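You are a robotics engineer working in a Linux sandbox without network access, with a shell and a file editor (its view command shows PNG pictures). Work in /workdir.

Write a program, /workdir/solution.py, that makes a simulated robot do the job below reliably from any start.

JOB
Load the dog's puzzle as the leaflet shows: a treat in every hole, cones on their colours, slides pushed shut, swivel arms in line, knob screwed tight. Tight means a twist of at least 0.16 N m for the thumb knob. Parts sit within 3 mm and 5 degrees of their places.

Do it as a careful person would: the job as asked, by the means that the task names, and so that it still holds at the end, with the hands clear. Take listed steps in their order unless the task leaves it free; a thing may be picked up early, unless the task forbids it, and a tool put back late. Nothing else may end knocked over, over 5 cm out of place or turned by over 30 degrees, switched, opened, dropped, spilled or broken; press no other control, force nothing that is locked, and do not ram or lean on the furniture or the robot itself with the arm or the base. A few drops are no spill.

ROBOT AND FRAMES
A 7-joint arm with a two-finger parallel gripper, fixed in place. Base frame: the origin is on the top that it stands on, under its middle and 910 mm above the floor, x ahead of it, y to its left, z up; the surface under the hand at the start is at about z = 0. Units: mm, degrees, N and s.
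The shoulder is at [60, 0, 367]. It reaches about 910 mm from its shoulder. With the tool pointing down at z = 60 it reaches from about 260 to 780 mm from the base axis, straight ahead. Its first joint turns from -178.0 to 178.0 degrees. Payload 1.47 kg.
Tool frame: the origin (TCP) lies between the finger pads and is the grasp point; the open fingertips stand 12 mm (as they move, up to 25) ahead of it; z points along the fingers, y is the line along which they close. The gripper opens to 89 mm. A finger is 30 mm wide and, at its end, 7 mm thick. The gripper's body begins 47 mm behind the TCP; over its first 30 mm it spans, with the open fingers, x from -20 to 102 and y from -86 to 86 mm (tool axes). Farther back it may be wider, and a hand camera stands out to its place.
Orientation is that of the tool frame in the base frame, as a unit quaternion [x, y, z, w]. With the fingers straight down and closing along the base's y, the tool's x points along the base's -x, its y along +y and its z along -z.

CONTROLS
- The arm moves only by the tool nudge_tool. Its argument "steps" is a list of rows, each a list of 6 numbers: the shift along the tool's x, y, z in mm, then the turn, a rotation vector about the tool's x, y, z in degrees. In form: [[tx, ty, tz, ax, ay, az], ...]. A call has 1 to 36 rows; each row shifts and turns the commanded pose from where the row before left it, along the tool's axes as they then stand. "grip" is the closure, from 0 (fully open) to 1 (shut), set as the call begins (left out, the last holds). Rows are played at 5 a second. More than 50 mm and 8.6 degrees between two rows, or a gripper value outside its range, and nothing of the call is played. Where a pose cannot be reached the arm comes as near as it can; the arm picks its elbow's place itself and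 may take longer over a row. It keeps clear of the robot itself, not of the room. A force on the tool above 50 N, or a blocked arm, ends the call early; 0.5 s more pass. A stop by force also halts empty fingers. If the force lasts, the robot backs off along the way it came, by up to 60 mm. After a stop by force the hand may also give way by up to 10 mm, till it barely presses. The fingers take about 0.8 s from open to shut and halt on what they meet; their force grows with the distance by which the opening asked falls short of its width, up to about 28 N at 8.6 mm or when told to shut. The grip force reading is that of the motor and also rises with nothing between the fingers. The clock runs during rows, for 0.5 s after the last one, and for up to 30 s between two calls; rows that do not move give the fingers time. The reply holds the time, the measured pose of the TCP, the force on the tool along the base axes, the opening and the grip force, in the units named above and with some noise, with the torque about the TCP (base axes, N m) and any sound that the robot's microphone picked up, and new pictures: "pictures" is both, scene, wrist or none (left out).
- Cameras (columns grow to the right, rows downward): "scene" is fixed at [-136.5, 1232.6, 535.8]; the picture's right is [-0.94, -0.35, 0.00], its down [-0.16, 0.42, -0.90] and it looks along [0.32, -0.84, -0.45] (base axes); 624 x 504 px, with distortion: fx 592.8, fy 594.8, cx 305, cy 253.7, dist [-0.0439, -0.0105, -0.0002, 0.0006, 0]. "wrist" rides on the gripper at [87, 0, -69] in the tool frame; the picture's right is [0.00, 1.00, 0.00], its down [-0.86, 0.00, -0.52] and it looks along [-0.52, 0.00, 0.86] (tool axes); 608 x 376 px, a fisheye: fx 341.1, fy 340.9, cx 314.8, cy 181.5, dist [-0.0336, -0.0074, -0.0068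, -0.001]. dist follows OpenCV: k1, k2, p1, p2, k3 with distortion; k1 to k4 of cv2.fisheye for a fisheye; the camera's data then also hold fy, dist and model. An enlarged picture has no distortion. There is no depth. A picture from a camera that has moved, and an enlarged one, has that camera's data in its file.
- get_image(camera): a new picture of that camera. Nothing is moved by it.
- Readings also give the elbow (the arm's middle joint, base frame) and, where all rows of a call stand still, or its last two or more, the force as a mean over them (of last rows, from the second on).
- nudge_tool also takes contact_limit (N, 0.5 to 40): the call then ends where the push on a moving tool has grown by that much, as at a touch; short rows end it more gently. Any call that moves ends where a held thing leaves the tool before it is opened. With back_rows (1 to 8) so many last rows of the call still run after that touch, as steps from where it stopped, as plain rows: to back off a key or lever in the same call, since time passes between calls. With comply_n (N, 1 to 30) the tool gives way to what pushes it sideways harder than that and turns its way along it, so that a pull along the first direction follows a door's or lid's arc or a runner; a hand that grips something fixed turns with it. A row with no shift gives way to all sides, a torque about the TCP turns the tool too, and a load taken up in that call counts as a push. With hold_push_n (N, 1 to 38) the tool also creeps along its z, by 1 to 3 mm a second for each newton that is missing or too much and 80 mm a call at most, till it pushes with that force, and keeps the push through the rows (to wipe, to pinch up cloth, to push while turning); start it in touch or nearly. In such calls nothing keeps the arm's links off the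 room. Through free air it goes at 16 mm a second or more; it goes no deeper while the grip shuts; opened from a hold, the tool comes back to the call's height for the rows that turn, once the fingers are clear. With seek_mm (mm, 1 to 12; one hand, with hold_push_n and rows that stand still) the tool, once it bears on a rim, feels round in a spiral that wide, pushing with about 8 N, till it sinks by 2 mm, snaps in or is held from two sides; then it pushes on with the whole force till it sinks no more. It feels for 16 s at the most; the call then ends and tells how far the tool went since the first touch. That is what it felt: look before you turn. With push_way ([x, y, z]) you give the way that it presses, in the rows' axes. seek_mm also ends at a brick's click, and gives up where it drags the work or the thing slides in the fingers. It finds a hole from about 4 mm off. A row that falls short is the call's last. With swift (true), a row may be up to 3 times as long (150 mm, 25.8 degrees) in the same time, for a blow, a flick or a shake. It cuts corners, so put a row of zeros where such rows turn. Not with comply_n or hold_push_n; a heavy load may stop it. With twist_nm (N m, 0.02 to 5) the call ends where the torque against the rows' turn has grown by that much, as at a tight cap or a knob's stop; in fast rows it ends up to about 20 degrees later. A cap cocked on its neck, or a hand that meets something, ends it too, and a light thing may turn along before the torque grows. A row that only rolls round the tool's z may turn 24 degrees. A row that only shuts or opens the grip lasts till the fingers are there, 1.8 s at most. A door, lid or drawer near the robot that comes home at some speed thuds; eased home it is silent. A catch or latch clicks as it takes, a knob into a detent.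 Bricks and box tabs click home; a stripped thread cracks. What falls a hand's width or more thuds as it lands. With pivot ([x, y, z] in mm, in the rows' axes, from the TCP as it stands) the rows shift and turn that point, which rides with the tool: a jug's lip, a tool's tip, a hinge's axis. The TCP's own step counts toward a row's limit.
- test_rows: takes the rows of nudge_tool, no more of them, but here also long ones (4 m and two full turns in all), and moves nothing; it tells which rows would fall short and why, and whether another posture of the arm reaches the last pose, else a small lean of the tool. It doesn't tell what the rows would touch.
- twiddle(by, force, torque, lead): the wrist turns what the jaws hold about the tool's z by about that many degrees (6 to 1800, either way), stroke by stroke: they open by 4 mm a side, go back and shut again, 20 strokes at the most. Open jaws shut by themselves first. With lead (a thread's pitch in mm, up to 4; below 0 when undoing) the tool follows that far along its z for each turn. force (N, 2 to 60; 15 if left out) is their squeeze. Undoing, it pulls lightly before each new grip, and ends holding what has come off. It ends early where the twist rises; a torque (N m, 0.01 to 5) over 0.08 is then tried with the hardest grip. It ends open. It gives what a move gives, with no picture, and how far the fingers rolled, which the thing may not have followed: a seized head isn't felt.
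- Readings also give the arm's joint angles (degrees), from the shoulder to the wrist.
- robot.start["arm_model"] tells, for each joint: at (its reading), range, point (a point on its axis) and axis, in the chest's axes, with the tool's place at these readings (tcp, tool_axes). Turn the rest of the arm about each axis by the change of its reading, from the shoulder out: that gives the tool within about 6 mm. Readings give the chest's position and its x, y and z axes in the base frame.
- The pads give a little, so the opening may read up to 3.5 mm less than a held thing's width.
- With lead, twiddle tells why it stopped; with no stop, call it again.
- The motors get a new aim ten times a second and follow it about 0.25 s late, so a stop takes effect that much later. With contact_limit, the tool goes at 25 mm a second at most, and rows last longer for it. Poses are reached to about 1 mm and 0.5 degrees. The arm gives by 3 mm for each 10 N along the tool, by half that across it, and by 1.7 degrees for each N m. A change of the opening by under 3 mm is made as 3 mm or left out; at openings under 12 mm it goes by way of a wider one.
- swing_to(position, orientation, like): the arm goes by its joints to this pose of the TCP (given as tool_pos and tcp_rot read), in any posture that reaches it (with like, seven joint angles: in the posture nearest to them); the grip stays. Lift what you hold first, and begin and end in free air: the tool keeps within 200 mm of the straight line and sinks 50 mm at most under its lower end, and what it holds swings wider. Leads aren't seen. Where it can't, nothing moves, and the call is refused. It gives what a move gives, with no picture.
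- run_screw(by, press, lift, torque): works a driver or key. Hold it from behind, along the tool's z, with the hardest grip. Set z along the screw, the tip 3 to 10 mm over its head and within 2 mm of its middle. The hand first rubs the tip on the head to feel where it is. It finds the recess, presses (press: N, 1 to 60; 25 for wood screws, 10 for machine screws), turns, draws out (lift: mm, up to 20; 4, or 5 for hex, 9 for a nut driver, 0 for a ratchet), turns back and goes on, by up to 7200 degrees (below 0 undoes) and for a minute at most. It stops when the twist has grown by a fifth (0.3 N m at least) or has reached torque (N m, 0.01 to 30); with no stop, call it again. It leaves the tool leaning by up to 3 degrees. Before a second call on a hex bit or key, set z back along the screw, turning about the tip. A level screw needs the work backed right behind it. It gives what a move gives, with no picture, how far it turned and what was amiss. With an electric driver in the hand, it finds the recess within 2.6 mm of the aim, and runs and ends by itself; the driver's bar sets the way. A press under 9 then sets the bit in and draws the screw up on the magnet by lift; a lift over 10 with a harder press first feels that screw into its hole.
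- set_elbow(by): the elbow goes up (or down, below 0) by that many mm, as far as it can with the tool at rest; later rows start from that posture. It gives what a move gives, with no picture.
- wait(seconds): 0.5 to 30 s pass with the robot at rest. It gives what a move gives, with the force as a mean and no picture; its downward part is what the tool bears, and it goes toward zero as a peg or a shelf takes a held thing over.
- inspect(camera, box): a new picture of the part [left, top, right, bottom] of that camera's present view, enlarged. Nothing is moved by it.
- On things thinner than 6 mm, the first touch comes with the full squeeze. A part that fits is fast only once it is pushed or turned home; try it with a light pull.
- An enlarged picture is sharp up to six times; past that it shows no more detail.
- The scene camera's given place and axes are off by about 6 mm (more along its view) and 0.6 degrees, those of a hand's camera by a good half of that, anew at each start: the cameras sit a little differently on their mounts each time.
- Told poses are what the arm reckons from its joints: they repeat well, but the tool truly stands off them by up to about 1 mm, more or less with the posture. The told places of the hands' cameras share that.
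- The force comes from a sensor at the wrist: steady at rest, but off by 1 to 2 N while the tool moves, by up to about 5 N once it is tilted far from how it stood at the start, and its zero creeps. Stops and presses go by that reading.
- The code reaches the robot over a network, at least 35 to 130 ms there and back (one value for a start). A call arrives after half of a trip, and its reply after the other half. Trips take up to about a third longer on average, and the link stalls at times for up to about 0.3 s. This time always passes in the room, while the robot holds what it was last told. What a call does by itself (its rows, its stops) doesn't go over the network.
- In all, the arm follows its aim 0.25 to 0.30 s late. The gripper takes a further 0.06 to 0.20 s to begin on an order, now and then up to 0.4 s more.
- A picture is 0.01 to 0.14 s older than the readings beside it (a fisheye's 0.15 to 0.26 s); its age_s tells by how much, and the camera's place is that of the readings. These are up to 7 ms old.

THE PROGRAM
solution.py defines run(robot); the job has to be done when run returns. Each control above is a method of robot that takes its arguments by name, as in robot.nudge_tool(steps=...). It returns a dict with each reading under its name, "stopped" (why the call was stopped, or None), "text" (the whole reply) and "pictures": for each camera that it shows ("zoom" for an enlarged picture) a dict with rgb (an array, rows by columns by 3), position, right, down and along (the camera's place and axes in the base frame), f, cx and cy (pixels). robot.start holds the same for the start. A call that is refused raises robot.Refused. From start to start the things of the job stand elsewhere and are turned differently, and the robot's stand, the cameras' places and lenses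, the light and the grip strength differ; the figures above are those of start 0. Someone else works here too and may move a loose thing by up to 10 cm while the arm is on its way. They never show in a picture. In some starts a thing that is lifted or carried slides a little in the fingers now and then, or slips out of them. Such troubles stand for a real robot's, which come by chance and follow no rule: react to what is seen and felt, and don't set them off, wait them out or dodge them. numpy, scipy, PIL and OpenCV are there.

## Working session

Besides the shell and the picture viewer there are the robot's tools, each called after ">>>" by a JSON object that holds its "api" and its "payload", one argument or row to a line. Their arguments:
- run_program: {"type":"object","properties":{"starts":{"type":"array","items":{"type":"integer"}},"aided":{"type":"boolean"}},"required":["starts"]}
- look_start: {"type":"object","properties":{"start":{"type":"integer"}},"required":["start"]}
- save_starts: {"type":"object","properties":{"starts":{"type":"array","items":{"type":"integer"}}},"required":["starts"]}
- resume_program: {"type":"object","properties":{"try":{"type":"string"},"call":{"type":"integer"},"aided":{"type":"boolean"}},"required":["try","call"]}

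Start 0 reads:
t: 0.0
tool_pos: [396.1, 357.8, 345.2]
tcp_rot: [-0.001, 1.0, 0.0, 0.0]
ft_force: [0.0, 0.0, 0.0]
wrist_torque: [0.0, 0.0, 0.0]
gripper_width: 88.7
grasp_force: 0.1
joint angles: [39.9, 3.4, 7.0, 109.9, -0.5, 66.7, -132.9]
elbow: [109.0, 49.9, 656.0]
chest position: [0.0, -0.0, 367.0]
chest axes: [[1.0, 0.0004, 0.0], [-0.0004, 1.0, 0.0], [0.0, 0.0, 1.0]]
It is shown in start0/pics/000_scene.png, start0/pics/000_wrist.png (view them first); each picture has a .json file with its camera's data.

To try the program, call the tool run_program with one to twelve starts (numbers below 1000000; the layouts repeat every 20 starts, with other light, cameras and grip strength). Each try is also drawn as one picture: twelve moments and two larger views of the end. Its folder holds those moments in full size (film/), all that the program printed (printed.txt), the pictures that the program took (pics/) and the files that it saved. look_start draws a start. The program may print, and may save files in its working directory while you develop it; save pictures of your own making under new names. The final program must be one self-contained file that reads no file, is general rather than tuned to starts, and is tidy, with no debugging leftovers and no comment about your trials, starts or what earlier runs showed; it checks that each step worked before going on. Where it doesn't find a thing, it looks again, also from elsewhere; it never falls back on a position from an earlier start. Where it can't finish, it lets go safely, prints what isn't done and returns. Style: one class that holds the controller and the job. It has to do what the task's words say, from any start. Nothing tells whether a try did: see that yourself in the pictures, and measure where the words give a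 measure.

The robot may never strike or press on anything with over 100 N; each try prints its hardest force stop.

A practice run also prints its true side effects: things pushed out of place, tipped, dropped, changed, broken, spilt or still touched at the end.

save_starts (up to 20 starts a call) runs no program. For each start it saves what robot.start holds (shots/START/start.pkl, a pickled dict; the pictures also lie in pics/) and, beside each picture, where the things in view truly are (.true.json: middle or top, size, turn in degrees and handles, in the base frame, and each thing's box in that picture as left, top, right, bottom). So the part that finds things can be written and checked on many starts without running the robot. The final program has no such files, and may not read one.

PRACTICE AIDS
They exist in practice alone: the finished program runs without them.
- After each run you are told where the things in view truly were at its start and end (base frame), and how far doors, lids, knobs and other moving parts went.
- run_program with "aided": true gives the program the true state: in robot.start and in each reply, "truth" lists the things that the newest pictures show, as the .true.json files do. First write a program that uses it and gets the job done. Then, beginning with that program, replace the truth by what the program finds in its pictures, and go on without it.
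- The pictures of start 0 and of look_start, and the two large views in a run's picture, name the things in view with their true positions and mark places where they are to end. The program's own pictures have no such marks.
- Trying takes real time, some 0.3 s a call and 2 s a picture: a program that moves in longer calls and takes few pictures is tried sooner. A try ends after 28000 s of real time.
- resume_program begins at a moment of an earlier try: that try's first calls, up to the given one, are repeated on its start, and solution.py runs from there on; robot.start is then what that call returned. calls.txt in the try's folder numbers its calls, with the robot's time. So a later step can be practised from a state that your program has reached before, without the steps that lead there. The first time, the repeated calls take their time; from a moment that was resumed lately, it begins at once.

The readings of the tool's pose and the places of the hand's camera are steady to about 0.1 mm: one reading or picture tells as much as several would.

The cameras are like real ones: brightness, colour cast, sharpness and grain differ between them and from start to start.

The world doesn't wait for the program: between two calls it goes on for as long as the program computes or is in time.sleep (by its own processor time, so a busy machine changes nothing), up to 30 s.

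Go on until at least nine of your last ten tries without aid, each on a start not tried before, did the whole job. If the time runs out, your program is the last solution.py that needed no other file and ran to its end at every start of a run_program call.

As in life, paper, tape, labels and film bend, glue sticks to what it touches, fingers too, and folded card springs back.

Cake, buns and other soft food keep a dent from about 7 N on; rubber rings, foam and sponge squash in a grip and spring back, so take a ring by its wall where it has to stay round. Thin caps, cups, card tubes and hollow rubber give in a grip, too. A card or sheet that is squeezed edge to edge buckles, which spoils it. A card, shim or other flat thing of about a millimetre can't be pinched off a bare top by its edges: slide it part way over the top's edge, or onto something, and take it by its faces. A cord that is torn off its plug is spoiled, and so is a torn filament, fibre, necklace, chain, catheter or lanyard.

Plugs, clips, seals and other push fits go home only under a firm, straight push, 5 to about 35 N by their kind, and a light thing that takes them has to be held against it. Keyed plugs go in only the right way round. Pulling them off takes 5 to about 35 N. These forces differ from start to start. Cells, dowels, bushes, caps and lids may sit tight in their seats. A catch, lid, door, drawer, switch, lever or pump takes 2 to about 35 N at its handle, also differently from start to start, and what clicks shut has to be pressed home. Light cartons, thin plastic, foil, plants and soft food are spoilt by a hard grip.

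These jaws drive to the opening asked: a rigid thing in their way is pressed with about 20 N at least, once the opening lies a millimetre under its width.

```bash
cd /workdir; ls -laR . | head -50; cat start0/pics/*.json; nproc; free -g; python3 -c "import cv2,scipy,numpy;print(cv2.__version__,scipy.__version__,numpy.__version__)"
```

```text
.:
total 16
drwxr-xr-x  4 agent agent 4096 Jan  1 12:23 .
drwxr-xr-x 22 root  root  4096 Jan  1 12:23 ..
drwxr-xr-x  2 agent agent 4096 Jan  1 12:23 pics
drwxr-xr-x  3 agent agent 4096 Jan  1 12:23 start0

./pics:
total 8
drwxr-xr-x 2 agent agent 4096 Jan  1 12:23 .
drwxr-xr-x 4 agent agent 4096 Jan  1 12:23 ..

./start0:
total 12
drwxr-xr-x 3 agent agent 4096 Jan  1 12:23 .
drwxr-xr-x 4 agent agent 4096 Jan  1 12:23 ..
drwxr-xr-x 2 agent agent 4096 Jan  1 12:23 pics

./start0/pics:
total 840
drwxr-xr-x 2 agent agent   4096 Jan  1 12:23 .
drwxr-xr-x 3 agent agent   4096 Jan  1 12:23 ..
-rw-r--r-- 1 agent agent    276 Jan  1  1970 000_scene.json
-rw-r--r-- 1 agent agent 467638 Jan  1  1970 000_scene.png
-rw-r--r-- 1 agent agent    270 Jan  1  1970 000_wrist.json
-rw-r--r-- 1 agent agent 368676 Jan  1  1970 000_wrist.png
{"position": [-136.5, 1232.6, 535.8], "right": [-0.935, -0.3545, 0.0], "down": [-0.158, 0.4166, -0.8953], "along": [0.3174, -0.8371, -0.4456], "f": 592.8, "cx": 305.0, "cy": 253.7, "fy": 594.8, "dist": [-0.0439, -0.0105, -0.0002, 0.0006, 0], "model": "radial", "age_s": 0.084}{"position": [309.5, 357.3, 414.9], "right": [-0.0029, 1.0, -0.0005], "down": [0.8555, 0.0028, 0.5176], "along": [0.5177, 0.001, -0.8555], "f": 341.1, "cx": 314.8, "cy": 181.5, "fy": 340.9, "dist": [-0.0336, -0.0074, -0.0068, -0.001], "model": "fisheye", "age_s": 0.195}2
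               total        used        free      shared  buff/cache   available
Mem:               3           0           3           0           0           3
Swap:              0           0           0
4.12.0 1.16.1 2.3.5
```

View /workdir/start0/pics/000_scene.png

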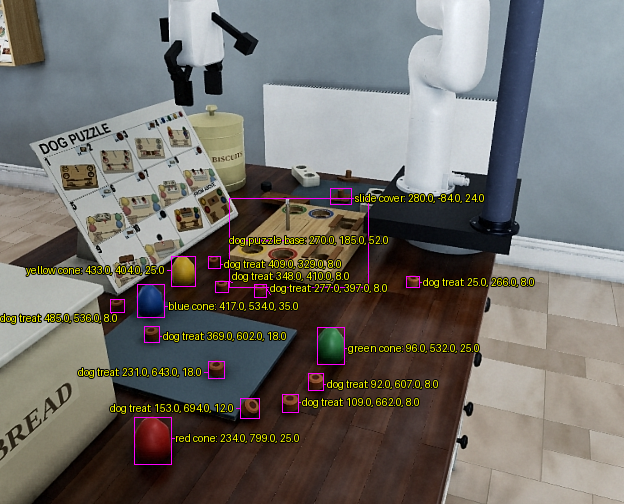

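View /workdir/start0/pics/000_wrist.png

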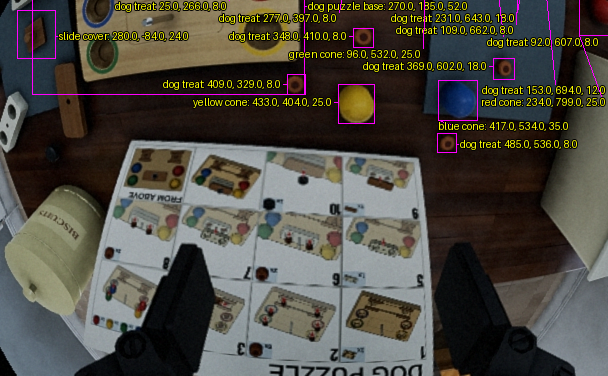

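>>> {"api": "save_starts", "payload": {
  "starts": [0,1,2,3,4,5,6,7,8,9,10,11,12,13,14,15,16,17,18,19]
}}

```text
shots/0: start.pkl, pics/000_scene.true.json, pics/000_wrist.true.json
shots/1: start.pkl, pics/000_scene.true.json, pics/000_wrist.true.json
shots/2: start.pkl, pics/000_scene.true.json, pics/000_wrist.true.json
shots/3: start.pkl, pics/000_scene.true.json, pics/000_wrist.true.json
shots/4: start.pkl, pics/000_scene.true.json, pics/000_wrist.true.json
shots/5: start.pkl, pics/000_scene.true.json, pics/000_wrist.true.json
shots/6: start.pkl, pics/000_scene.true.json, pics/000_wrist.true.json
shots/7: start.pkl, pics/000_scene.true.json, pics/000_wrist.true.json
shots/8: start.pkl, pics/000_scene.true.json, pics/000_wrist.true.json
shots/9: start.pkl, pics/000_scene.true.json, pics/000_wrist.true.json
shots/10: start.pkl, pics/000_scene.true.json, pics/000_wrist.true.json
shots/11: start.pkl, pics/000_scene.true.json, pics/000_wrist.true.json
shots/12: start.pkl, pics/000_scene.true.json, pics/000_wrist.true.json
shots/13: start.pkl, pics/000_scene.true.json, pics/000_wrist.true.json
shots/14: start.pkl, pics/000_scene.true.json, pics/000_wrist.true.json
shots/15: start.pkl, pics/000_scene.true.json, pics/000_wrist.true.json
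shots/16: start.pkl, pics/000_scene.true.json, pics/000_wrist.true.json
shots/17: start.pkl, pics/000_scene.true.json, pics/000_wrist.true.json
shots/18: start.pkl, pics/000_scene.true.json, pics/000_wrist.true.json
shots/19: start.pkl, pics/000_scene.true.json, pics/000_wrist.true.json
```

```bash
cd /workdir; ls -R shots/0; cat shots/0/pics/000_scene.true.json; echo; cat shots/0/pics/000_wrist.true.json; python3 -c "
import pickle
s=pickle.load(open('shots/0/start.pkl','rb'))
for k,v in s.items():
    if k=='pictures':
        for c,p in v.items(): print(c,{a:(b if a!='rgb' else b.shape) for a,b in p.items()})
    else: print(k,v)
"
```

```text
shots/0:
pics
start.pkl

shots/0/pics:
000_scene.json
000_scene.png
000_scene.true.json
000_wrist.json
000_wrist.png
000_wrist.true.json
{"time_s": 0.0, "things": [{"name": "dog puzzle base", "centre": [270.0, 185.0, 52.0], "size": [300.0, 210.0, 104.0], "yaw": -90.0, "tilt": 0, "foot_top_z": [0.0, 105.0], "box": [229, 198, 368, 287]}, {"name": "dog treat", "centre": [25.0, 266.0, 8.0], "size": [22.0, 22.0, 16.0], "yaw": -26.0, "tilt": 0, "foot_top_z": [0.0, 16.0], "box": [406, 276, 419, 287]}, {"name": "dog treat", "centre": [231.0, 643.0, 18.0], "size": [22.0, 22.0, 16.0], "yaw": 162.0, "tilt": 0, "foot_top_z": [10.0, 26.0], "box": [208, 361, 224, 378]}, {"name": "dog treat", "centre": [92.0, 607.0, 8.0], "size": [22.0, 22.0, 16.0], "yaw": -56.0, "tilt": 0, "foot_top_z": [0.0, 16.0], "box": [308, 373, 323, 390]}, {"name": "dog treat", "centre": [109.0, 662.0, 8.0], "size": [22.0, 22.0, 16.0], "yaw": -176.0, "tilt": 0, "foot_top_z": [0.0, 16.0], "box": [282, 394, 298, 412]}, {"name": "dog treat", "centre": [277.0, 397.0, 8.0], "size": [22.0, 22.0, 16.0], "yaw": 164.0, "tilt": 0, "foot_top_z": [0.0, 16.0], "box": [254, 284, 266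, 297]}, {"name": "dog treat", "centre": [409.0, 329.0, 8.0], "size": [22.0, 22.0, 16.0], "yaw": -109.0, "tilt": 0, "foot_top_z": [0.0, 16.0], "box": [208, 256, 220, 268]}, {"name": "dog treat", "centre": [153.0, 694.0, 12.0], "size": [22.0, 22.0, 16.0], "yaw": -79.0, "tilt": 36, "foot_top_z": [-3.0, 26.0], "box": [240, 398, 259, 418]}, {"name": "dog treat", "centre": [485.0, 536.0, 8.0], "size": [22.0, 22.0, 16.0], "yaw": 9.0, "tilt": 0, "foot_top_z": [0.0, 16.0], "box": [110, 299, 124, 312]}, {"name": "dog treat", "centre": [369.0, 602.0, 18.0], "size": [22.0, 22.0, 16.0], "yaw": -19.0, "tilt": 0, "foot_top_z": [10.0, 26.0], "box": [144, 326, 159, 342]}, {"name": "dog treat", "centre": [348.0, 410.0, 8.0], "size": [22.0, 22.0, 16.0], "yaw": -136.0, "tilt": 0, "foot_top_z": [0.0, 16.0], "box": [215, 281, 228, 292]}, {"name": "red cone", "centre": [234.0, 799.0, 25.0], "size": [42.0, 42.0, 50.0], "yaw": -126.0, "tilt": 0, "foot_top_z": [0.0, 50.0], "box": [134, 417, 171, 464]}, {"name": "yellow cone", "centre": [433.0, 404.0, 25.0], "size": [42.0, 42.0, 50.0], "yaw": 125.0, "tilt": 0, "foot_top_z": [0.0, 50.0], "box": [171, 256, 195, 286]}, {"name": "green cone", "centre": [96.0, 532.0, 25.0], "size": [42.0, 42.0, 50.0], "yaw": -102.0, "tilt": 0, "foot_top_z": [0.0, 50.0], "box": [317, 327, 344, 364]}, {"name": "blue cone", "centre": [417.0, 534.0, 35.0], "size": [42.0, 42.0, 50.0], "yaw": -99.0, "tilt": 0, "foot_top_z": [10.0, 60.0], "box": [137, 284, 164, 317]}, {"name": "slide cover", "centre": [280.0, -84.0, 24.0], "size": [50.0, 46.0, 28.0], "yaw": -82.0, "tilt": 0, "foot_top_z": [10.0, 38.0], "box": [330, 188, 351, 204]}]}
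{"time_s": 0.0, "things": [{"name": "dog puzzle base", "centre": [270.0, 185.0, 52.0], "size": [300.0, 210.0, 104.0], "yaw": -90.0, "tilt": 0, "foot_top_z": [0.0, 105.0], "box": [32, -109, 304, 94]}, {"name": "dog treat", "centre": [25.0, 266.0, 8.0], "size": [22.0, 22.0, 16.0], "yaw": -26.0, "tilt": 0, "foot_top_z": [0.0, 16.0], "box": [233, -174, 256, -164]}, {"name": "dog treat", "centre": [231.0, 643.0, 18.0], "size": [22.0, 22.0, 16.0], "yaw": 162.0, "tilt": 0, "foot_top_z": [10.0, 26.0], "box": [521, -34, 546, -10]}, {"name": "dog treat", "centre": [92.0, 607.0, 8.0], "size": [22.0, 22.0, 16.0], "yaw": -56.0, "tilt": 0, "foot_top_z": [0.0, 16.0], "box": [487, -123, 519, -97]}, {"name": "dog treat", "centre": [109.0, 662.0, 8.0], "size": [22.0, 22.0, 16.0], "yaw": -176.0, "tilt": 0, "foot_top_z": [0.0, 16.0], "box": [520, -102, 550, -74]}, {"name": "dog treat", "centre": [277.0, 397.0, 8.0], "size": [22.0, 22.0, 16.0], "yaw": 164.0, "tilt": 0, "foot_top_z": [0.0, 16.0], "box": [343, -29, 364, -11]}, {"name": "dog treat", "centre": [409.0, 329.0, 8.0], "size": [22.0, 22.0, 16.0], "yaw": -109.0, "tilt": 0, "foot_top_z": [0.0, 16.0], "box": [287, 74, 305, 94]}, {"name": "dog treat", "centre": [153.0, 694.0, 12.0], "size": [22.0, 22.0, 16.0], "yaw": -79.0, "tilt": 36, "foot_top_z": [-3.0, 26.0], "box": [542, -70, 568, -44]}, {"name": "dog treat", "centre": [485.0, 536.0, 8.0], "size": [22.0, 22.0, 16.0], "yaw": 9.0, "tilt": 0, "foot_top_z": [0.0, 16.0], "box": [437, 133, 456, 152]}, {"name": "dog treat", "centre": [369.0, 602.0, 18.0], "size": [22.0, 22.0, 16.0], "yaw": -19.0, "tilt": 0, "foot_top_z": [10.0, 26.0], "box": [493, 58, 514, 79]}, {"name": "dog treat", "centre": [348.0, 410.0, 8.0], "size": [22.0, 22.0, 16.0], "yaw": -136.0, "tilt": 0, "foot_top_z": [0.0, 16.0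], "box": [353, 28, 373, 47]}, {"name": "red cone", "centre": [234.0, 799.0, 25.0], "size": [42.0, 42.0, 50.0], "yaw": -126.0, "tilt": 0, "foot_top_z": [0.0, 50.0], "box": [579, -15, 623, 35]}, {"name": "yellow cone", "centre": [433.0, 404.0, 25.0], "size": [42.0, 42.0, 50.0], "yaw": 125.0, "tilt": 0, "foot_top_z": [0.0, 50.0], "box": [338, 84, 374, 123]}, {"name": "green cone", "centre": [96.0, 532.0, 25.0], "size": [42.0, 42.0, 50.0], "yaw": -102.0, "tilt": 0, "foot_top_z": [0.0, 50.0], "box": [427, -148, 492, -101]}, {"name": "blue cone", "centre": [417.0, 534.0, 35.0], "size": [42.0, 42.0, 50.0], "yaw": -99.0, "tilt": 0, "foot_top_z": [10.0, 60.0], "box": [438, 80, 477, 120]}, {"name": "slide cover", "centre": [280.0, -84.0, 24.0], "size": [50.0, 46.0, 28.0], "yaw": -82.0, "tilt": 0, "foot_top_z": [10.0, 38.0], "box": [17, 10, 55, 58]}]}stopped None
text t: 0.0
tool_pos: [396.1, 357.8, 345.2]
tcp_rot: [-0.001, 1.0, 0.0, 0.0]
ft_force: [0.0, 0.0, 0.0]
wrist_torque: [0.0, 0.0, 0.0]
gripper_width: 88.7
grasp_force: 0.1
joint angles: [39.9, 3.4, 7.0, 109.9, -0.5, 66.7, -132.9]
elbow: [109.0, 49.9, 656.0]
chest position: [0.0, -0.0, 367.0]
chest axes: [[1.0, 0.0004, 0.0], [-0.0004, 1.0, 0.0], [0.0, 0.0, 1.0]]
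t 0.0
tool_pos [396.1, 357.8, 345.2]
tcp_rot [-0.001, 1.0, 0.0, 0.0]
ft_force [0.0, 0.0, 0.0]
wrist_torque [0.0, 0.0, 0.0]
gripper_width 88.7
grasp_force 0.1
joint angles [39.9, 3.4, 7.0, 109.9, -0.5, 66.7, -132.9]
elbow [109.0, 49.9, 656.0]
chest position [0.0, -0.0, 367.0]
chest axes [[1.0, 0.0004, 0.0], [-0.0004, 1.0, 0.0], [0.0, 0.0, 1.0]]
scene {'position': array([-136.5, 1232.6,  535.8]), 'right': array([-0.935 , -0.3545,  0.    ]), 'down': array([-0.158 ,  0.4166, -0.8953]), 'along': array([ 0.3174, -0.8371, -0.4456]), 'f': 592.8, 'cx': 305.0, 'cy': 253.7, 'fy': 594.8, 'dist': array([-0.0439, -0.0105, -0.0002,  0.0006,  0.    ]), 'model': 'radial', 'age_s': 0.084, 'rgb': (504, 624, 3)}
wrist {'position': array([309.5, 357.3, 414.9]), 'right': array([-2.9e-03,  1.0e+00, -5.0e-04]), 'down': array([0.8555, 0.0028, 0.5176]), 'along': array([ 0.5177,  0.001 , -0.8555]), 'f': 341.1, 'cx': 314.8, 'cy': 181.5, 'fy': 340.9, 'dist': array([-0.0336, -0.0074, -0.0068, -0.001 ]), 'model': 'fisheye', 'age_s': 0.195, 'rgb': (376, 608, 3)}
arm_model {'at': [39.92, 3.43, 7.05, 109.9, -0.49, 66.71, -132.88], 'range': [[-175.0, 175.0], [-116.0, 118.0], [-175.0, 175.0], [-3.0, 181.0], [-175.0, 175.0], [-95.0, 178.0], [-175.0, 175.0]], 'point': [[60.0, 0.0, 0.0], [60.0, 0.0, 0.0], [73.5, 11.3, 292.5], [109.2, 49.6, 289.4], [344.5, 302.2, 225.0], [344.5, 302.2, 225.0], [396.2, 357.9, 128.0]], 'axis': [[0.0, 0.0, 1.0], [-0.6418, 0.7669, 0.0], [0.0459, 0.0384, 0.9982], [-0.7309, 0.6825, 0.0074], [0.6247, 0.6732, -0.3957], [-0.7332, 0.68, -0.0005], [0.0002, -0.0006, -1.0]], 'slides': [False, False, False, False, False, False, False], 'tcp': [396.2, 357.8, -21.8], 'tool_axes': [[-1.0, -0.0007, -0.0002], [-0.0007, 1.0, -0.0006], [0.0002, -0.0006, -1.0]]}
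```

```bash
cd /workdir; python3 -c "
import pickle,numpy as np
from PIL import Image
for g in range(5):
    im=Image.new('RGB',(624*2,504*2))
    for i in range(4):
        s=pickle.load(open(f'shots/{g*4+i}/start.pkl','rb'))
        p=s['pictures']['scene'] if 'pictures' in s else s['scene']
        im.paste(Image.fromarray(p['rgb']),(624*(i%2),504*(i//2)))
    im.save(f'pics/sc{g}.png')
for i in range(20):
    s=pickle.load(open(f'shots/{i}/start.pkl','rb'))
    print(i,list(s.keys()) if i==0 else '',s['tool_pos'],s['tcp_rot'],s['chest position'],s['joint angles'])
"
python3 - <<'E'
import json
for i in range(20):
    T={}
    for c in ['scene','wrist']:
        for t in json.load(open(f'/workdir/shots/{i}/pics/000_{c}.true.json'))['things']:
            T[(t['name'],tuple(t['centre']))]=t
    print('---',i)
    for k,t in T.items():
        if t['name']!='dog treat': print('  ',t['name'],t['centre'],t['size'],t['yaw'],t['tilt'],t['foot_top_z'],{a:b for a,b in t.items() if a not in('name','centre','size','yaw','tilt','foot_top_z','box')})
    print('   treats',[(t['centre'],t['tilt']) for t in T.values() if t['name']=='dog treat'])
E
```

```text
0 ['stopped', 'text', 't', 'tool_pos', 'tcp_rot', 'ft_force', 'wrist_torque', 'gripper_width', 'grasp_force', 'joint angles', 'elbow', 'chest position', 'chest axes', 'pictures', 'arm_model'] [396.1, 357.8, 345.2] [-0.001, 1.0, 0.0, 0.0] [0.0, -0.0, 367.0] [39.9, 3.4, 7.0, 109.9, -0.5, 66.7, -132.9]
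1  [358.6, 113.0, 356.8] [-0.001, 1.0, -0.001, 0.0] [0.0, 0.1, 367.2] [72.8, -43.0, -40.6, 139.0, -27.1, 77.9, -133.2]
2  [328.8, 252.1, 260.4] [0.0, 1.0, 0.0, 0.0] [0.0, -0.1, 366.9] [38.9, -14.4, 4.2, 143.5, 1.3, 50.8, -137.8]
3  [323.3, 370.8, 282.3] [0.0, 1.0, 0.0, 0.0] [0.1, -0.1, 367.0] [49.0, 0.0, 5.7, 124.6, 0.0, 55.3, -125.3]
4  [387.1, -283.0, 320.1] [0.0, 1.0, 0.0, 0.0] [-0.1, -0.0, 366.9] [-46.0, -6.6, 5.0, 125.3, 0.6, 61.2, 138.6]
5  [525.5, 30.9, 313.6] [-0.003, 1.0, -0.002, 0.001] [-0.0, -0.2, 367.0] [-79.0, 33.2, 95.3, 116.9, -35.5, 70.6, -149.6]
6  [296.8, 285.3, 302.6] [0.0, 1.0, 0.0, 0.001] [0.1, 0.1, 366.9] [42.1, -17.6, 7.7, 139.0, 2.7, 58.5, -131.9]
7  [360.0, 153.4, 305.9] [-0.002, 1.0, 0.0, 0.0] [0.1, -0.0, 366.9] [58.2, -28.3, -28.4, 144.1, -14.8, 62.1, -140.3]
8  [489.0, -214.2, 269.2] [0.001, 1.0, 0.0, 0.0] [0.1, 0.0, 367.0] [-24.0, 5.5, -2.6, 120.3, 0.3, 54.2, 153.3]
9  [461.2, -40.1, 329.9] [-0.002, 1.0, -0.001, 0.0] [0.1, 0.1, 366.9] [82.1, 60.7, -113.5, 125.0, 53.0, 90.3, 130.6]
10  [31.0, 477.3, 311.9] [0.0, 1.0, 0.0, 0.0] [-0.1, -0.1, 366.9] [88.9, 2.6, 4.6, 116.5, -0.2, 61.0, -86.4]
11  [316.6, 266.8, 258.0] [0.0, 1.0, 0.0, 0.0] [0.1, -0.2, 367.0] [40.7, -13.8, 5.3, 143.4, 1.6, 50.4, -135.2]
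12  [432.1, 98.8, 319.6] [0.0, 1.0, 0.0, 0.001] [0.1, -0.1, 366.9] [89.9, -41.0, -62.8, 132.0, -37.5, 73.5, -133.6]
13  [460.9, 270.6, 272.3] [0.0, 1.0, 0.0, 0.0] [-0.1, -0.1, 367.1] [11.7, 6.5, 23.0, 119.2, -3.1, 54.9, -143.7]
14  [364.3, 375.3, 334.1] [-0.001, 1.0, 0.0, 0.001] [0.2, -0.0, 367.0] [45.3, 2.3, 5.8, 113.1, -0.3, 64.6, -128.9]
15  [430.9, -2.1, 357.1] [0.0, 1.0, -0.001, 0.001] [0.1, 0.0, 367.1] [79.1, -51.5, -58.4, 128.9, -42.1, 85.8, -142.6]
16  [468.2, 254.5, 267.7] [-0.001, 1.0, 0.001, -0.002] [0.2, -0.1, 366.9] [9.6, 6.5, 22.9, 119.9, -2.9, 54.2, -146.0]
17  [238.0, 268.4, 310.0] [-0.001, 1.0, -0.002, -0.001] [-0.0, -0.0, 366.9] [49.4, -28.3, 6.4, 146.2, 3.4, 62.1, -126.6]
18  [379.9, 175.0, 298.9] [0.0, 1.0, 0.0, 0.0] [0.1, -0.0, 367.0] [58.7, -21.0, -28.1, 140.2, -11.4, 59.0, -141.8]
19  [371.7, 123.4, 275.5] [-0.001, 1.0, -0.001, 0.0] [-0.1, -0.0, 367.1] [66.3, -30.6, -42.1, 147.2, -23.6, 58.8, -138.9]
--- 0
   dog puzzle base [270.0, 185.0, 52.0] [300.0, 210.0, 104.0] -90.0 0 [0.0, 105.0] {}
   red cone [234.0, 799.0, 25.0] [42.0, 42.0, 50.0] -126.0 0 [0.0, 50.0] {}
   yellow cone [433.0, 404.0, 25.0] [42.0, 42.0, 50.0] 125.0 0 [0.0, 50.0] {}
   green cone [96.0, 532.0, 25.0] [42.0, 42.0, 50.0] -102.0 0 [0.0, 50.0] {}
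   blue cone [417.0, 534.0, 35.0] [42.0, 42.0, 50.0] -99.0 0 [10.0, 60.0] {}
   slide cover [280.0, -84.0, 24.0] [50.0, 46.0, 28.0] -82.0 0 [10.0, 38.0] {}
   treats [([25.0, 266.0, 8.0], 0), ([231.0, 643.0, 18.0], 0), ([92.0, 607.0, 8.0], 0), ([109.0, 662.0, 8.0], 0), ([277.0, 397.0, 8.0], 0), ([409.0, 329.0, 8.0], 0), ([153.0, 694.0, 12.0], 36), ([485.0, 536.0, 8.0], 0), ([369.0, 602.0, 18.0], 0), ([348.0, 410.0, 8.0], 0)]
--- 1
   dog puzzle base [284.0, 131.0, 52.0] [300.0, 210.0, 104.0] -86.0 0 [0.0, 105.0] {}
   red cone [35.0, 402.0, 25.0] [42.0, 42.0, 50.0] 50.0 0 [0.0, 50.0] {}
   yellow cone [365.0, 613.0, 35.0] [42.0, 42.0, 50.0] 25.0 0 [10.0, 60.0] {}
   green cone [224.0, 344.0, 25.0] [42.0, 42.0, 50.0] -6.0 0 [0.0, 50.0] {}
   blue cone [78.0, 596.0, 25.0] [42.0, 42.0, 50.0] -31.0 0 [0.0, 50.0] {}
   slide cover [114.0, -166.0, 14.0] [50.0, 46.0, 28.0] -128.0 0 [0.0, 28.0] {}
   treats [([542.0, 559.0, 8.0], 0), ([158.0, 391.0, 8.0], 0), ([413.0, 320.0, 8.0], 0), ([323.0, 368.0, 8.0], 0), ([239.0, 640.0, 18.0], 0), ([315.0, 543.0, 18.0], 0), ([459.0, 157.0, 8.0], 0), ([134.0, 313.0, 8.0], 0), ([506.0, 624.0, 8.0], 0), ([-13.0, 329.0, 8.0], 0)]
--- 2
   dog puzzle base [246.0, 91.0, 52.0] [300.0, 210.0, 104.0] -94.0 0 [0.0, 105.0] {}
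   red cone [393.0, 418.0, 35.0] [42.0, 42.0, 50.0] 38.0 0 [10.0, 60.0] {}
   yellow cone [126.0, 305.0, 25.0] [42.0, 42.0, 50.0] 88.0 0 [0.0, 50.0] {}
   green cone [311.0, 433.0, 35.0] [42.0, 42.0, 50.0] 33.0 0 [10.0, 60.0] {}
   blue cone [459.0, 168.0, 25.0] [42.0, 42.0, 50.0] 162.0 0 [0.0, 50.0] {}
   slide cover [466.0, -364.0, 14.0] [50.0, 46.0, 28.0] 59.0 0 [0.0, 28.0] {}
   treats [([454.0, 262.0, 8.0], 0), ([493.0, 519.0, 8.0], 0), ([171.0, 501.0, 18.0], 0), ([8.0, 362.0, 8.0], 0), ([335.0, 548.0, 18.0], 0), ([432.0, 313.0, 8.0], 0), ([175.0, 598.0, 18.0], 0), ([231.0, 659.0, 8.0], 0), ([74.0, 266.0, 8.0], 0), ([113.0, 394.0, 8.0], 0)]
--- 3
   dog puzzle base [220.0, 235.0, 52.0] [300.0, 210.0, 104.0] -90.0 0 [0.0, 105.0] {}
   red cone [117.0, 451.0, 25.0] [42.0, 42.0, 50.0] -95.0 0 [0.0, 50.0] {}
   yellow cone [331.0, 448.0, 25.0] [42.0, 42.0, 50.0] 27.0 0 [0.0, 50.0] {}
   green cone [13.0, 398.0, 25.0] [42.0, 42.0, 50.0] 115.0 0 [0.0, 50.0] {}
   blue cone [282.0, 672.0, 35.0] [42.0, 42.0, 50.0] 111.0 0 [10.0, 60.0] {}
   slide cover [407.0, 24.0, 14.0] [50.0, 46.0, 28.0] 79.0 0 [0.0, 28.0] {}
   treats [([124.0, 651.0, 18.0], 0), ([33.0, 531.0, 8.0], 0), ([228.0, 448.0, 8.0], 0), ([134.0, 596.0, 18.0], 0), ([338.0, 517.0, 8.0], 0), ([427.0, 645.0, 8.0], 0), ([365.0, 699.0, 18.0], 0), ([-14.0, 647.0, 8.0], 0), ([132.0, 723.0, 18.0], 0), ([398.0, 357.0, 8.0], 0)]
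--- 4
   dog puzzle base [261.0, -136.0, 52.0] [300.0, 210.0, 104.0] -138.0 0 [0.0, 105.0] {}
   red cone [435.0, -226.0, 25.0] [42.0, 42.0, 50.0] -151.0 0 [0.0, 50.0] {}
   yellow cone [624.0, 15.0, 35.0] [42.0, 42.0, 50.0] -11.0 0 [10.0, 60.0] {}
   green cone [198.0, 124.0, 25.0] [42.0, 42.0, 50.0] 116.0 0 [0.0, 50.0] {}
   blue cone [510.0, -95.0, 25.0] [42.0, 42.0, 50.0] 74.0 0 [0.0, 50.0] {}
   slide cover [33.0, -300.0, 24.0] [50.0, 46.0, 28.0] -163.0 0 [10.0, 38.0] {}
   treats [([557.0, 283.0, 18.0], 0), ([500.0, 87.0, 18.0], 0), ([421.0, 334.0, 8.0], 0), ([582.0, 193.0, 18.0], 0), ([385.0, 100.0, 8.0], 0), ([451.0, 124.0, 18.0], 0), ([751.0, 61.0, 8.0], 0), ([393.0, 207.0, 8.0], 0), ([715.0, 136.0, 18.0], 0), ([594.0, -64.0, 8.0], 0)]
--- 5
   dog puzzle base [270.0, 185.0, 52.0] [300.0, 210.0, 104.0] -90.0 0 [0.0, 105.0] {}
   red cone [230.0, 636.0, 35.0] [42.0, 42.0, 50.0] -74.0 0 [10.0, 60.0] {}
   yellow cone [292.0, 546.0, 35.0] [42.0, 42.0, 50.0] 87.0 0 [10.0, 60.0] {}
   green cone [21.0, 516.0, 25.0] [42.0, 42.0, 50.0] 21.0 0 [0.0, 50.0] {}
   blue cone [352.0, 613.0, 35.0] [42.0, 42.0, 50.0] 40.0 0 [10.0, 60.0] {}
   slide cover [272.0, -231.0, 24.0] [50.0, 46.0, 28.0] -71.0 0 [10.0, 38.0] {}
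   treats [([93.0, 241.0, 8.0], 0), ([262.0, 372.0, 8.0], 0), ([94.0, 398.0, 8.0], 0), ([514.0, 565.0, 8.0], 0), ([49.0, 617.0, 8.0], 0), ([541.0, 660.0, 8.0], 0), ([445.0, 352.0, 8.0], 0), ([307.0, 723.0, 11.0], 90), ([349.0, 385.0, 8.0], 0), ([199.0, 408.0, 8.0], 0)]
--- 6
   dog puzzle base [313.0, 128.0, 52.0] [300.0, 210.0, 104.0] -89.0 0 [0.0, 105.0] {}
   red cone [-2.0, 444.0, 25.0] [42.0, 42.0, 50.0] -136.0 0 [0.0, 50.0] {}
   yellow cone [288.0, 454.0, 35.0] [42.0, 42.0, 50.0] -103.0 0 [10.0, 60.0] {}
   green cone [508.0, 594.0, 25.0] [42.0, 42.0, 50.0] 113.0 0 [0.0, 50.0] {}
   blue cone [426.0, 638.0, 35.0] [42.0, 42.0, 50.0] 8.0 0 [10.0, 60.0] {}
   slide cover [476.0, -272.0, 14.0] [50.0, 46.0, 28.0] 148.0 0 [0.0, 28.0] {}
   treats [([42.0, 601.0, 8.0], 0), ([73.0, 369.0, 8.0], 0), ([141.0, 741.0, 8.0], 0), ([77.0, 303.0, 8.0], 0), ([302.0, 344.0, 8.0], 0), ([474.0, 354.0, 8.0], 0), ([263.0, 657.0, 18.0], 0), ([236.0, 369.0, 8.0], 0), ([196.0, 580.0, 18.0], 0), ([454.0, 292.0, 8.0], 0)]
--- 7
   dog puzzle base [278.0, 145.0, 52.0] [300.0, 210.0, 104.0] -80.0 0 [0.0, 105.0] {}
   red cone [285.0, 360.0, 25.0] [42.0, 42.0, 50.0] -153.0 0 [0.0, 50.0] {}
   yellow cone [133.0, 743.0, 25.0] [42.0, 42.0, 50.0] 67.0 0 [0.0, 50.0] {}
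   green cone [442.0, 385.0, 25.0] [42.0, 42.0, 50.0] -39.0 0 [0.0, 50.0] {}
   blue cone [358.0, 405.0, 25.0] [42.0, 42.0, 50.0] 148.0 0 [0.0, 50.0] {}
   slide cover [246.0, -228.0, 24.0] [50.0, 46.0, 28.0] -91.0 0 [10.0, 38.0] {}
   treats [([566.0, 607.0, 8.0], 0), ([461.0, 445.0, 8.0], 0), ([195.0, 619.0, 18.0], 0), ([44.0, 324.0, 8.0], 0), ([225.0, 519.0, 18.0], 0), ([510.0, 523.0, 8.0], 0), ([209.0, 361.0, 8.0], 0), ([172.0, 559.0, 18.0], 0), ([241.0, 642.0, 18.0], 0), ([8.0, 533.0, 8.0], 0)]
--- 8
   dog puzzle base [236.0, -116.0, 52.0] [300.0, 210.0, 104.0] -136.0 0 [0.0, 105.0] {}
   red cone [730.0, 27.0, 25.0] [42.0, 42.0, 50.0] 46.0 0 [0.0, 50.0] {}
   yellow cone [303.0, 231.0, 25.0] [42.0, 42.0, 50.0] 55.0 0 [0.0, 50.0] {}
   green cone [500.0, -77.0, 25.0] [42.0, 42.0, 50.0] 43.0 0 [0.0, 50.0] {}
   blue cone [694.0, 151.0, 35.0] [42.0, 42.0, 50.0] -80.0 0 [10.0, 60.0] {}
   slide cover [-31.0, -410.0, 24.0] [50.0, 46.0, 28.0] -175.0 0 [10.0, 38.0] {}
   treats [([537.0, 405.0, 8.0], 0), ([463.0, 287.0, 8.0], 0), ([499.0, 223.0, 18.0], 0), ([373.0, 46.0, 8.0], 0), ([440.0, -27.0, 8.0], 0), ([152.0, 97.0, 8.0], 0), ([296.0, 120.0, 8.0], 0), ([656.0, 107.0, 18.0], 0), ([644.0, 265.0, 8.0], 0), ([421.0, 74.0, 8.0], 0)]
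--- 9
   dog puzzle base [266.0, 98.0, 52.0] [300.0, 210.0, 104.0] -87.0 0 [0.0, 105.0] {}
   red cone [16.0, 231.0, 25.0] [42.0, 42.0, 50.0] -124.0 0 [0.0, 50.0] {}
   yellow cone [7.0, 456.0, 25.0] [42.0, 42.0, 50.0] -162.0 0 [0.0, 50.0] {}
   green cone [38.0, 338.0, 25.0] [42.0, 42.0, 50.0] -37.0 0 [0.0, 50.0] {}
   blue cone [448.0, 443.0, 21.0] [42.0, 42.0, 50.0] 33.0 122 [-14.0, 55.0] {}
   slide cover [206.0, -350.0, 14.0] [50.0, 46.0, 28.0] -29.0 0 [0.0, 28.0] {}
   slide cover [210.0, -120.0, 24.0] [50.0, 46.0, 28.0] -123.0 0 [10.0, 38.0] {}
   treats [([172.0, 465.0, 18.0], 0), ([127.0, 705.0, 8.0], 0), ([137.0, 304.0, 8.0], 0), ([107.0, 355.0, 8.0], 0), ([278.0, 293.0, 8.0], 0), ([416.0, 88.0, 8.0], 0), ([208.0, 578.0, 18.0], 0), ([161.0, 534.0, 18.0], 0), ([53.0, 648.0, 8.0], 0)]
--- 10
   dog puzzle base [254.0, 220.0, 52.0] [300.0, 210.0, 104.0] -91.0 0 [0.0, 105.0] {}
   red cone [427.0, 387.0, 25.0] [42.0, 42.0, 50.0] 176.0 0 [0.0, 50.0] {}
   yellow cone [342.0, 562.0, 35.0] [42.0, 42.0, 50.0] -4.0 0 [10.0, 60.0] {}
   green cone [275.0, 589.0, 35.0] [42.0, 42.0, 50.0] -139.0 0 [10.0, 60.0] {}
   blue cone [463.0, 635.0, 30.0] [42.0, 42.0, 50.0] -95.0 19 [-1.0, 61.0] {}
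   slide cover [296.0, -151.0, 24.0] [50.0, 46.0, 28.0] 143.0 0 [10.0, 38.0] {}
   treats [([405.0, 618.0, 18.0], 0), ([306.0, 428.0, 8.0], 0), ([51.0, 577.0, 8.0], 0), ([183.0, 782.0, 8.0], 0), ([353.0, 461.0, 8.0], 0), ([440.0, 251.0, 8.0], 0), ([463.0, 469.0, 8.0], 0), ([180.0, 698.0, 18.0], 0), ([67.0, 356.0, 8.0], 0), ([116.0, 628.0, 8.0], 0)]
--- 11
   dog puzzle base [260.0, 79.0, 52.0] [300.0, 210.0, 104.0] -92.0 0 [0.0, 105.0] {}
   red cone [244.0, 715.0, 25.0] [42.0, 42.0, 50.0] 155.0 0 [0.0, 50.0] {}
   yellow cone [77.0, 359.0, 25.0] [42.0, 42.0, 50.0] -69.0 0 [0.0, 50.0] {}
   green cone [607.0, 449.0, 25.0] [42.0, 42.0, 50.0] -99.0 0 [0.0, 50.0] {}
   blue cone [152.0, 330.0, 25.0] [42.0, 42.0, 50.0] 168.0 0 [0.0, 50.0] {}
   slide cover [234.0, -347.0, 24.0] [50.0, 46.0, 28.0] -173.0 0 [10.0, 38.0] {}
   treats [([266.0, 654.0, 8.0], 0), ([261.0, 470.0, 18.0], 0), ([408.0, 592.0, 18.0], 0), ([228.0, 275.0, 8.0], 0), ([243.0, 385.0, 12.0], 42), ([456.0, 352.0, 8.0], 0), ([410.0, 214.0, 8.0], 0), ([320.0, 347.0, 8.0], 0), ([491.0, 406.0, 8.0], 0), ([114.0, 643.0, 8.0], 0)]
--- 12
   dog puzzle base [312.0, -42.0, 52.0] [300.0, 210.0, 104.0] -140.0 0 [0.0, 105.0] {}
   red cone [677.0, 190.0, 35.0] [42.0, 42.0, 50.0] 2.0 0 [10.0, 60.0] {}
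   yellow cone [492.0, 365.0, 25.0] [42.0, 42.0, 50.0] -12.0 0 [0.0, 50.0] {}
   green cone [699.0, 343.0, 30.0] [42.0, 42.0, 50.0] -58.0 16 [-1.0, 61.0] {}
   blue cone [620.0, -72.0, 25.0] [42.0, 42.0, 50.0] 29.0 0 [0.0, 50.0] {}
   slide cover [222.0, -470.0, 14.0] [50.0, 46.0, 28.0] -141.0 0 [0.0, 28.0] {}
   treats [([266.0, 225.0, 8.0], 0), ([807.0, 96.0, 8.0], 0), ([565.0, 397.0, 8.0], 0), ([616.0, 377.0, 18.0], 0), ([515.0, -58.0, 8.0], 0), ([522.0, 263.0, 18.0], 0), ([441.0, 182.0, 8.0], 0), ([518.0, 55.0, 8.0], 0), ([572.0, -16.0, 8.0], 0), ([547.0, 93.0, 8.0], 0)]
--- 13
   dog puzzle base [275.0, 102.0, 52.0] [300.0, 210.0, 104.0] -87.0 0 [0.0, 105.0] {}
   red cone [442.0, 144.0, 25.0] [42.0, 42.0, 50.0] -176.0 0 [0.0, 50.0] {}
   yellow cone [413.0, 479.0, 35.0] [42.0, 42.0, 50.0] 26.0 0 [10.0, 60.0] {}
   green cone [559.0, 524.0, 25.0] [42.0, 42.0, 50.0] 142.0 0 [0.0, 50.0] {}
   blue cone [243.0, 466.0, 35.0] [42.0, 42.0, 50.0] 105.0 0 [10.0, 60.0] {}
   slide cover [485.0, -224.0, 14.0] [50.0, 46.0, 28.0] 8.0 0 [0.0, 28.0] {}
   treats [([32.0, 267.0, 8.0], 0), ([389.0, 310.0, 8.0], 0), ([465.0, 254.0, 8.0], 0), ([368.0, 359.0, 8.0], 0), ([465.0, 311.0, 8.0], 0), ([77.0, 625.0, 8.0], 0), ([288.0, 342.0, 8.0], 0), ([313.0, 289.0, 8.0], 0), ([194.0, 354.0, 8.0], 0), ([113.0, 396.0, 8.0], 0)]
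--- 14
   dog puzzle base [292.0, 180.0, 52.0] [300.0, 210.0, 104.0] -88.0 0 [0.0, 105.0] {}
   red cone [347.0, 404.0, 25.0] [42.0, 42.0, 50.0] 11.0 0 [0.0, 50.0] {}
   yellow cone [269.0, 421.0, 25.0] [42.0, 42.0, 50.0] 115.0 0 [0.0, 50.0] {}
   green cone [-28.0, 390.0, 25.0] [42.0, 42.0, 50.0] 136.0 0 [0.0, 50.0] {}
   blue cone [458.0, 303.0, 25.0] [42.0, 42.0, 50.0] -96.0 0 [0.0, 50.0] {}
   slide cover [200.0, -214.0, 24.0] [50.0, 46.0, 28.0] -79.0 0 [10.0, 38.0] {}
   treats [([276.0, 609.0, 18.0], 0), ([280.0, 502.0, 18.0], 0), ([425.0, 377.0, 8.0], 0), ([86.0, 564.0, 8.0], 0), ([387.0, 709.0, 18.0], 0), ([317.0, 658.0, 18.0], 0), ([175.0, 384.0, 8.0], 0), ([511.0, 605.0, 8.0], 0), ([458.0, 464.0, 8.0], 0), ([228.0, 665.0, 18.0], 0)]
--- 15
   dog puzzle base [264.0, -8.0, 52.0] [300.0, 210.0, 104.0] -90.0 0 [0.0, 105.0] {}
   red cone [78.0, 558.0, 25.0] [42.0, 42.0, 50.0] -139.0 0 [0.0, 50.0] {}
   yellow cone [445.0, 184.0, 25.0] [42.0, 42.0, 50.0] -82.0 0 [0.0, 50.0] {}
   green cone [167.0, 461.0, 35.0] [42.0, 42.0, 50.0] 68.0 0 [10.0, 60.0] {}
   blue cone [457.0, 422.0, 30.0] [42.0, 42.0, 50.0] 108.0 16 [-2.0, 61.0] {}
   slide cover [267.0, -447.0, 19.0] [50.0, 46.0, 28.0] -58.0 10 [0.0, 39.0] {}
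   treats [([274.0, 418.0, 18.0], 0), ([228.0, 562.0, 8.0], 0), ([332.0, 230.0, 8.0], 0), ([79.0, 348.0, 8.0], 0), ([62.0, 449.0, 8.0], 0), ([330.0, 335.0, 18.0], 0), ([204.0, 195.0, 8.0], 0), ([363.0, 182.0, 8.0], 0), ([448.0, 294.0, 12.0], 38), ([82.0, 283.0, 8.0], 0)]
--- 16
   dog puzzle base [256.0, 133.0, 52.0] [300.0, 210.0, 104.0] -93.0 0 [0.0, 105.0] {}
   red cone [172.0, 621.0, 35.0] [42.0, 42.0, 50.0] -55.0 0 [10.0, 60.0] {}
   yellow cone [415.0, 298.0, 25.0] [42.0, 42.0, 50.0] -57.0 0 [0.0, 50.0] {}
   green cone [72.0, 303.0, 25.0] [42.0, 42.0, 50.0] 16.0 0 [0.0, 50.0] {}
   blue cone [164.0, 356.0, 25.0] [42.0, 42.0, 50.0] 31.0 0 [0.0, 50.0] {}
   slide cover [280.0, -182.0, 24.0] [50.0, 46.0, 28.0] -134.0 0 [10.0, 38.0] {}
   treats [([402.0, 579.0, 18.0], 0), ([323.0, 618.0, 18.0], 0), ([535.0, 608.0, 8.0], 0), ([272.0, 594.0, 18.0], 0), ([538.0, 492.0, 8.0], 0), ([84.0, 416.0, 8.0], 0), ([65.0, 478.0, 8.0], 0), ([282.0, 340.0, 8.0], 0), ([475.0, 285.0, 8.0], 0), ([231.0, 464.0, 18.0], 0)]
--- 17
   dog puzzle base [261.0, 110.0, 52.0] [300.0, 210.0, 104.0] -77.0 0 [0.0, 105.0] {}
   red cone [442.0, 437.0, 35.0] [42.0, 42.0, 50.0] -169.0 0 [10.0, 60.0] {}
   yellow cone [317.0, 411.0, 35.0] [42.0, 42.0, 50.0] -108.0 0 [10.0, 60.0] {}
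   green cone [451.0, 154.0, 25.0] [42.0, 42.0, 50.0] 131.0 0 [0.0, 50.0] {}
   blue cone [404.0, 591.0, 35.0] [42.0, 42.0, 50.0] 60.0 0 [10.0, 60.0] {}
   slide cover [231.0, -366.0, 14.0] [50.0, 46.0, 28.0] -123.0 0 [0.0, 28.0] {}
   slide cover [475.0, -324.0, 14.0] [50.0, 46.0, 28.0] 72.0 0 [0.0, 28.0] {}
   treats [([261.0, 319.0, 8.0], 0), ([189.0, 590.0, 18.0], 0), ([208.0, 334.0, 8.0], 0), ([239.0, 721.0, 8.0], 0), ([-12.0, 459.0, 8.0], 0), ([361.0, 314.0, 8.0], 0), ([152.0, 393.0, 11.0], 90), ([31.0, 293.0, 8.0], 0), ([171.0, 688.0, 8.0], 0)]
--- 18
   dog puzzle base [245.0, 19.0, 52.0] [300.0, 210.0, 104.0] -92.0 0 [0.0, 105.0] {}
   red cone [120.0, 349.0, 21.0] [42.0, 42.0, 50.0] -74.0 90 [-5.0, 47.0] {}
   yellow cone [129.0, 564.0, 25.0] [42.0, 42.0, 50.0] 101.0 0 [0.0, 50.0] {}
   green cone [387.0, 467.0, 35.0] [42.0, 42.0, 50.0] 51.0 0 [10.0, 60.0] {}
   blue cone [306.0, 240.0, 25.0] [42.0, 42.0, 50.0] -130.0 0 [0.0, 50.0] {}
   slide cover [357.0, -451.0, 14.0] [50.0, 46.0, 28.0] -76.0 0 [0.0, 28.0] {}
   treats [([218.0, 220.0, 8.0], 0), ([58.0, 460.0, 8.0], 0), ([487.0, 17.0, 8.0], 0), ([107.0, 248.0, 8.0], 0), ([491.0, 265.0, 8.0], 0), ([300.0, 318.0, 18.0], 0), ([286.0, 415.0, 18.0], 0), ([386.0, 346.0, 18.0], 0), ([32.0, 228.0, 8.0], 0), ([70.0, 370.0, 8.0], 0)]
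--- 19
   dog puzzle base [252.0, 91.0, 52.0] [300.0, 210.0, 104.0] -85.0 0 [0.0, 105.0] {}
   red cone [164.0, 331.0, 25.0] [42.0, 42.0, 50.0] 33.0 0 [0.0, 50.0] {}
   yellow cone [493.0, 483.0, 25.0] [42.0, 42.0, 50.0] 106.0 0 [0.0, 50.0] {}
   green cone [199.0, 433.0, 35.0] [42.0, 42.0, 50.0] -13.0 0 [10.0, 60.0] {}
   blue cone [265.0, 596.0, 35.0] [42.0, 42.0, 50.0] 101.0 0 [10.0, 60.0] {}
   slide cover [481.0, -316.0, 14.0] [50.0, 46.0, 28.0] -160.0 0 [0.0, 28.0] {}
   treats [([-10.0, 488.0, 8.0], 0), ([335.0, 589.0, 18.0], 0), ([392.0, 355.0, 8.0], 0), ([24.0, 293.0, 8.0], 0), ([298.0, 409.0, 18.0], 0), ([376.0, 574.0, 18.0], 0), ([410.0, 296.0, 8.0], 0), ([444.0, 380.0, 12.0], 36), ([440.0, 209.0, 8.0], 0), ([40.0, 525.0, 8.0], 0)]
```

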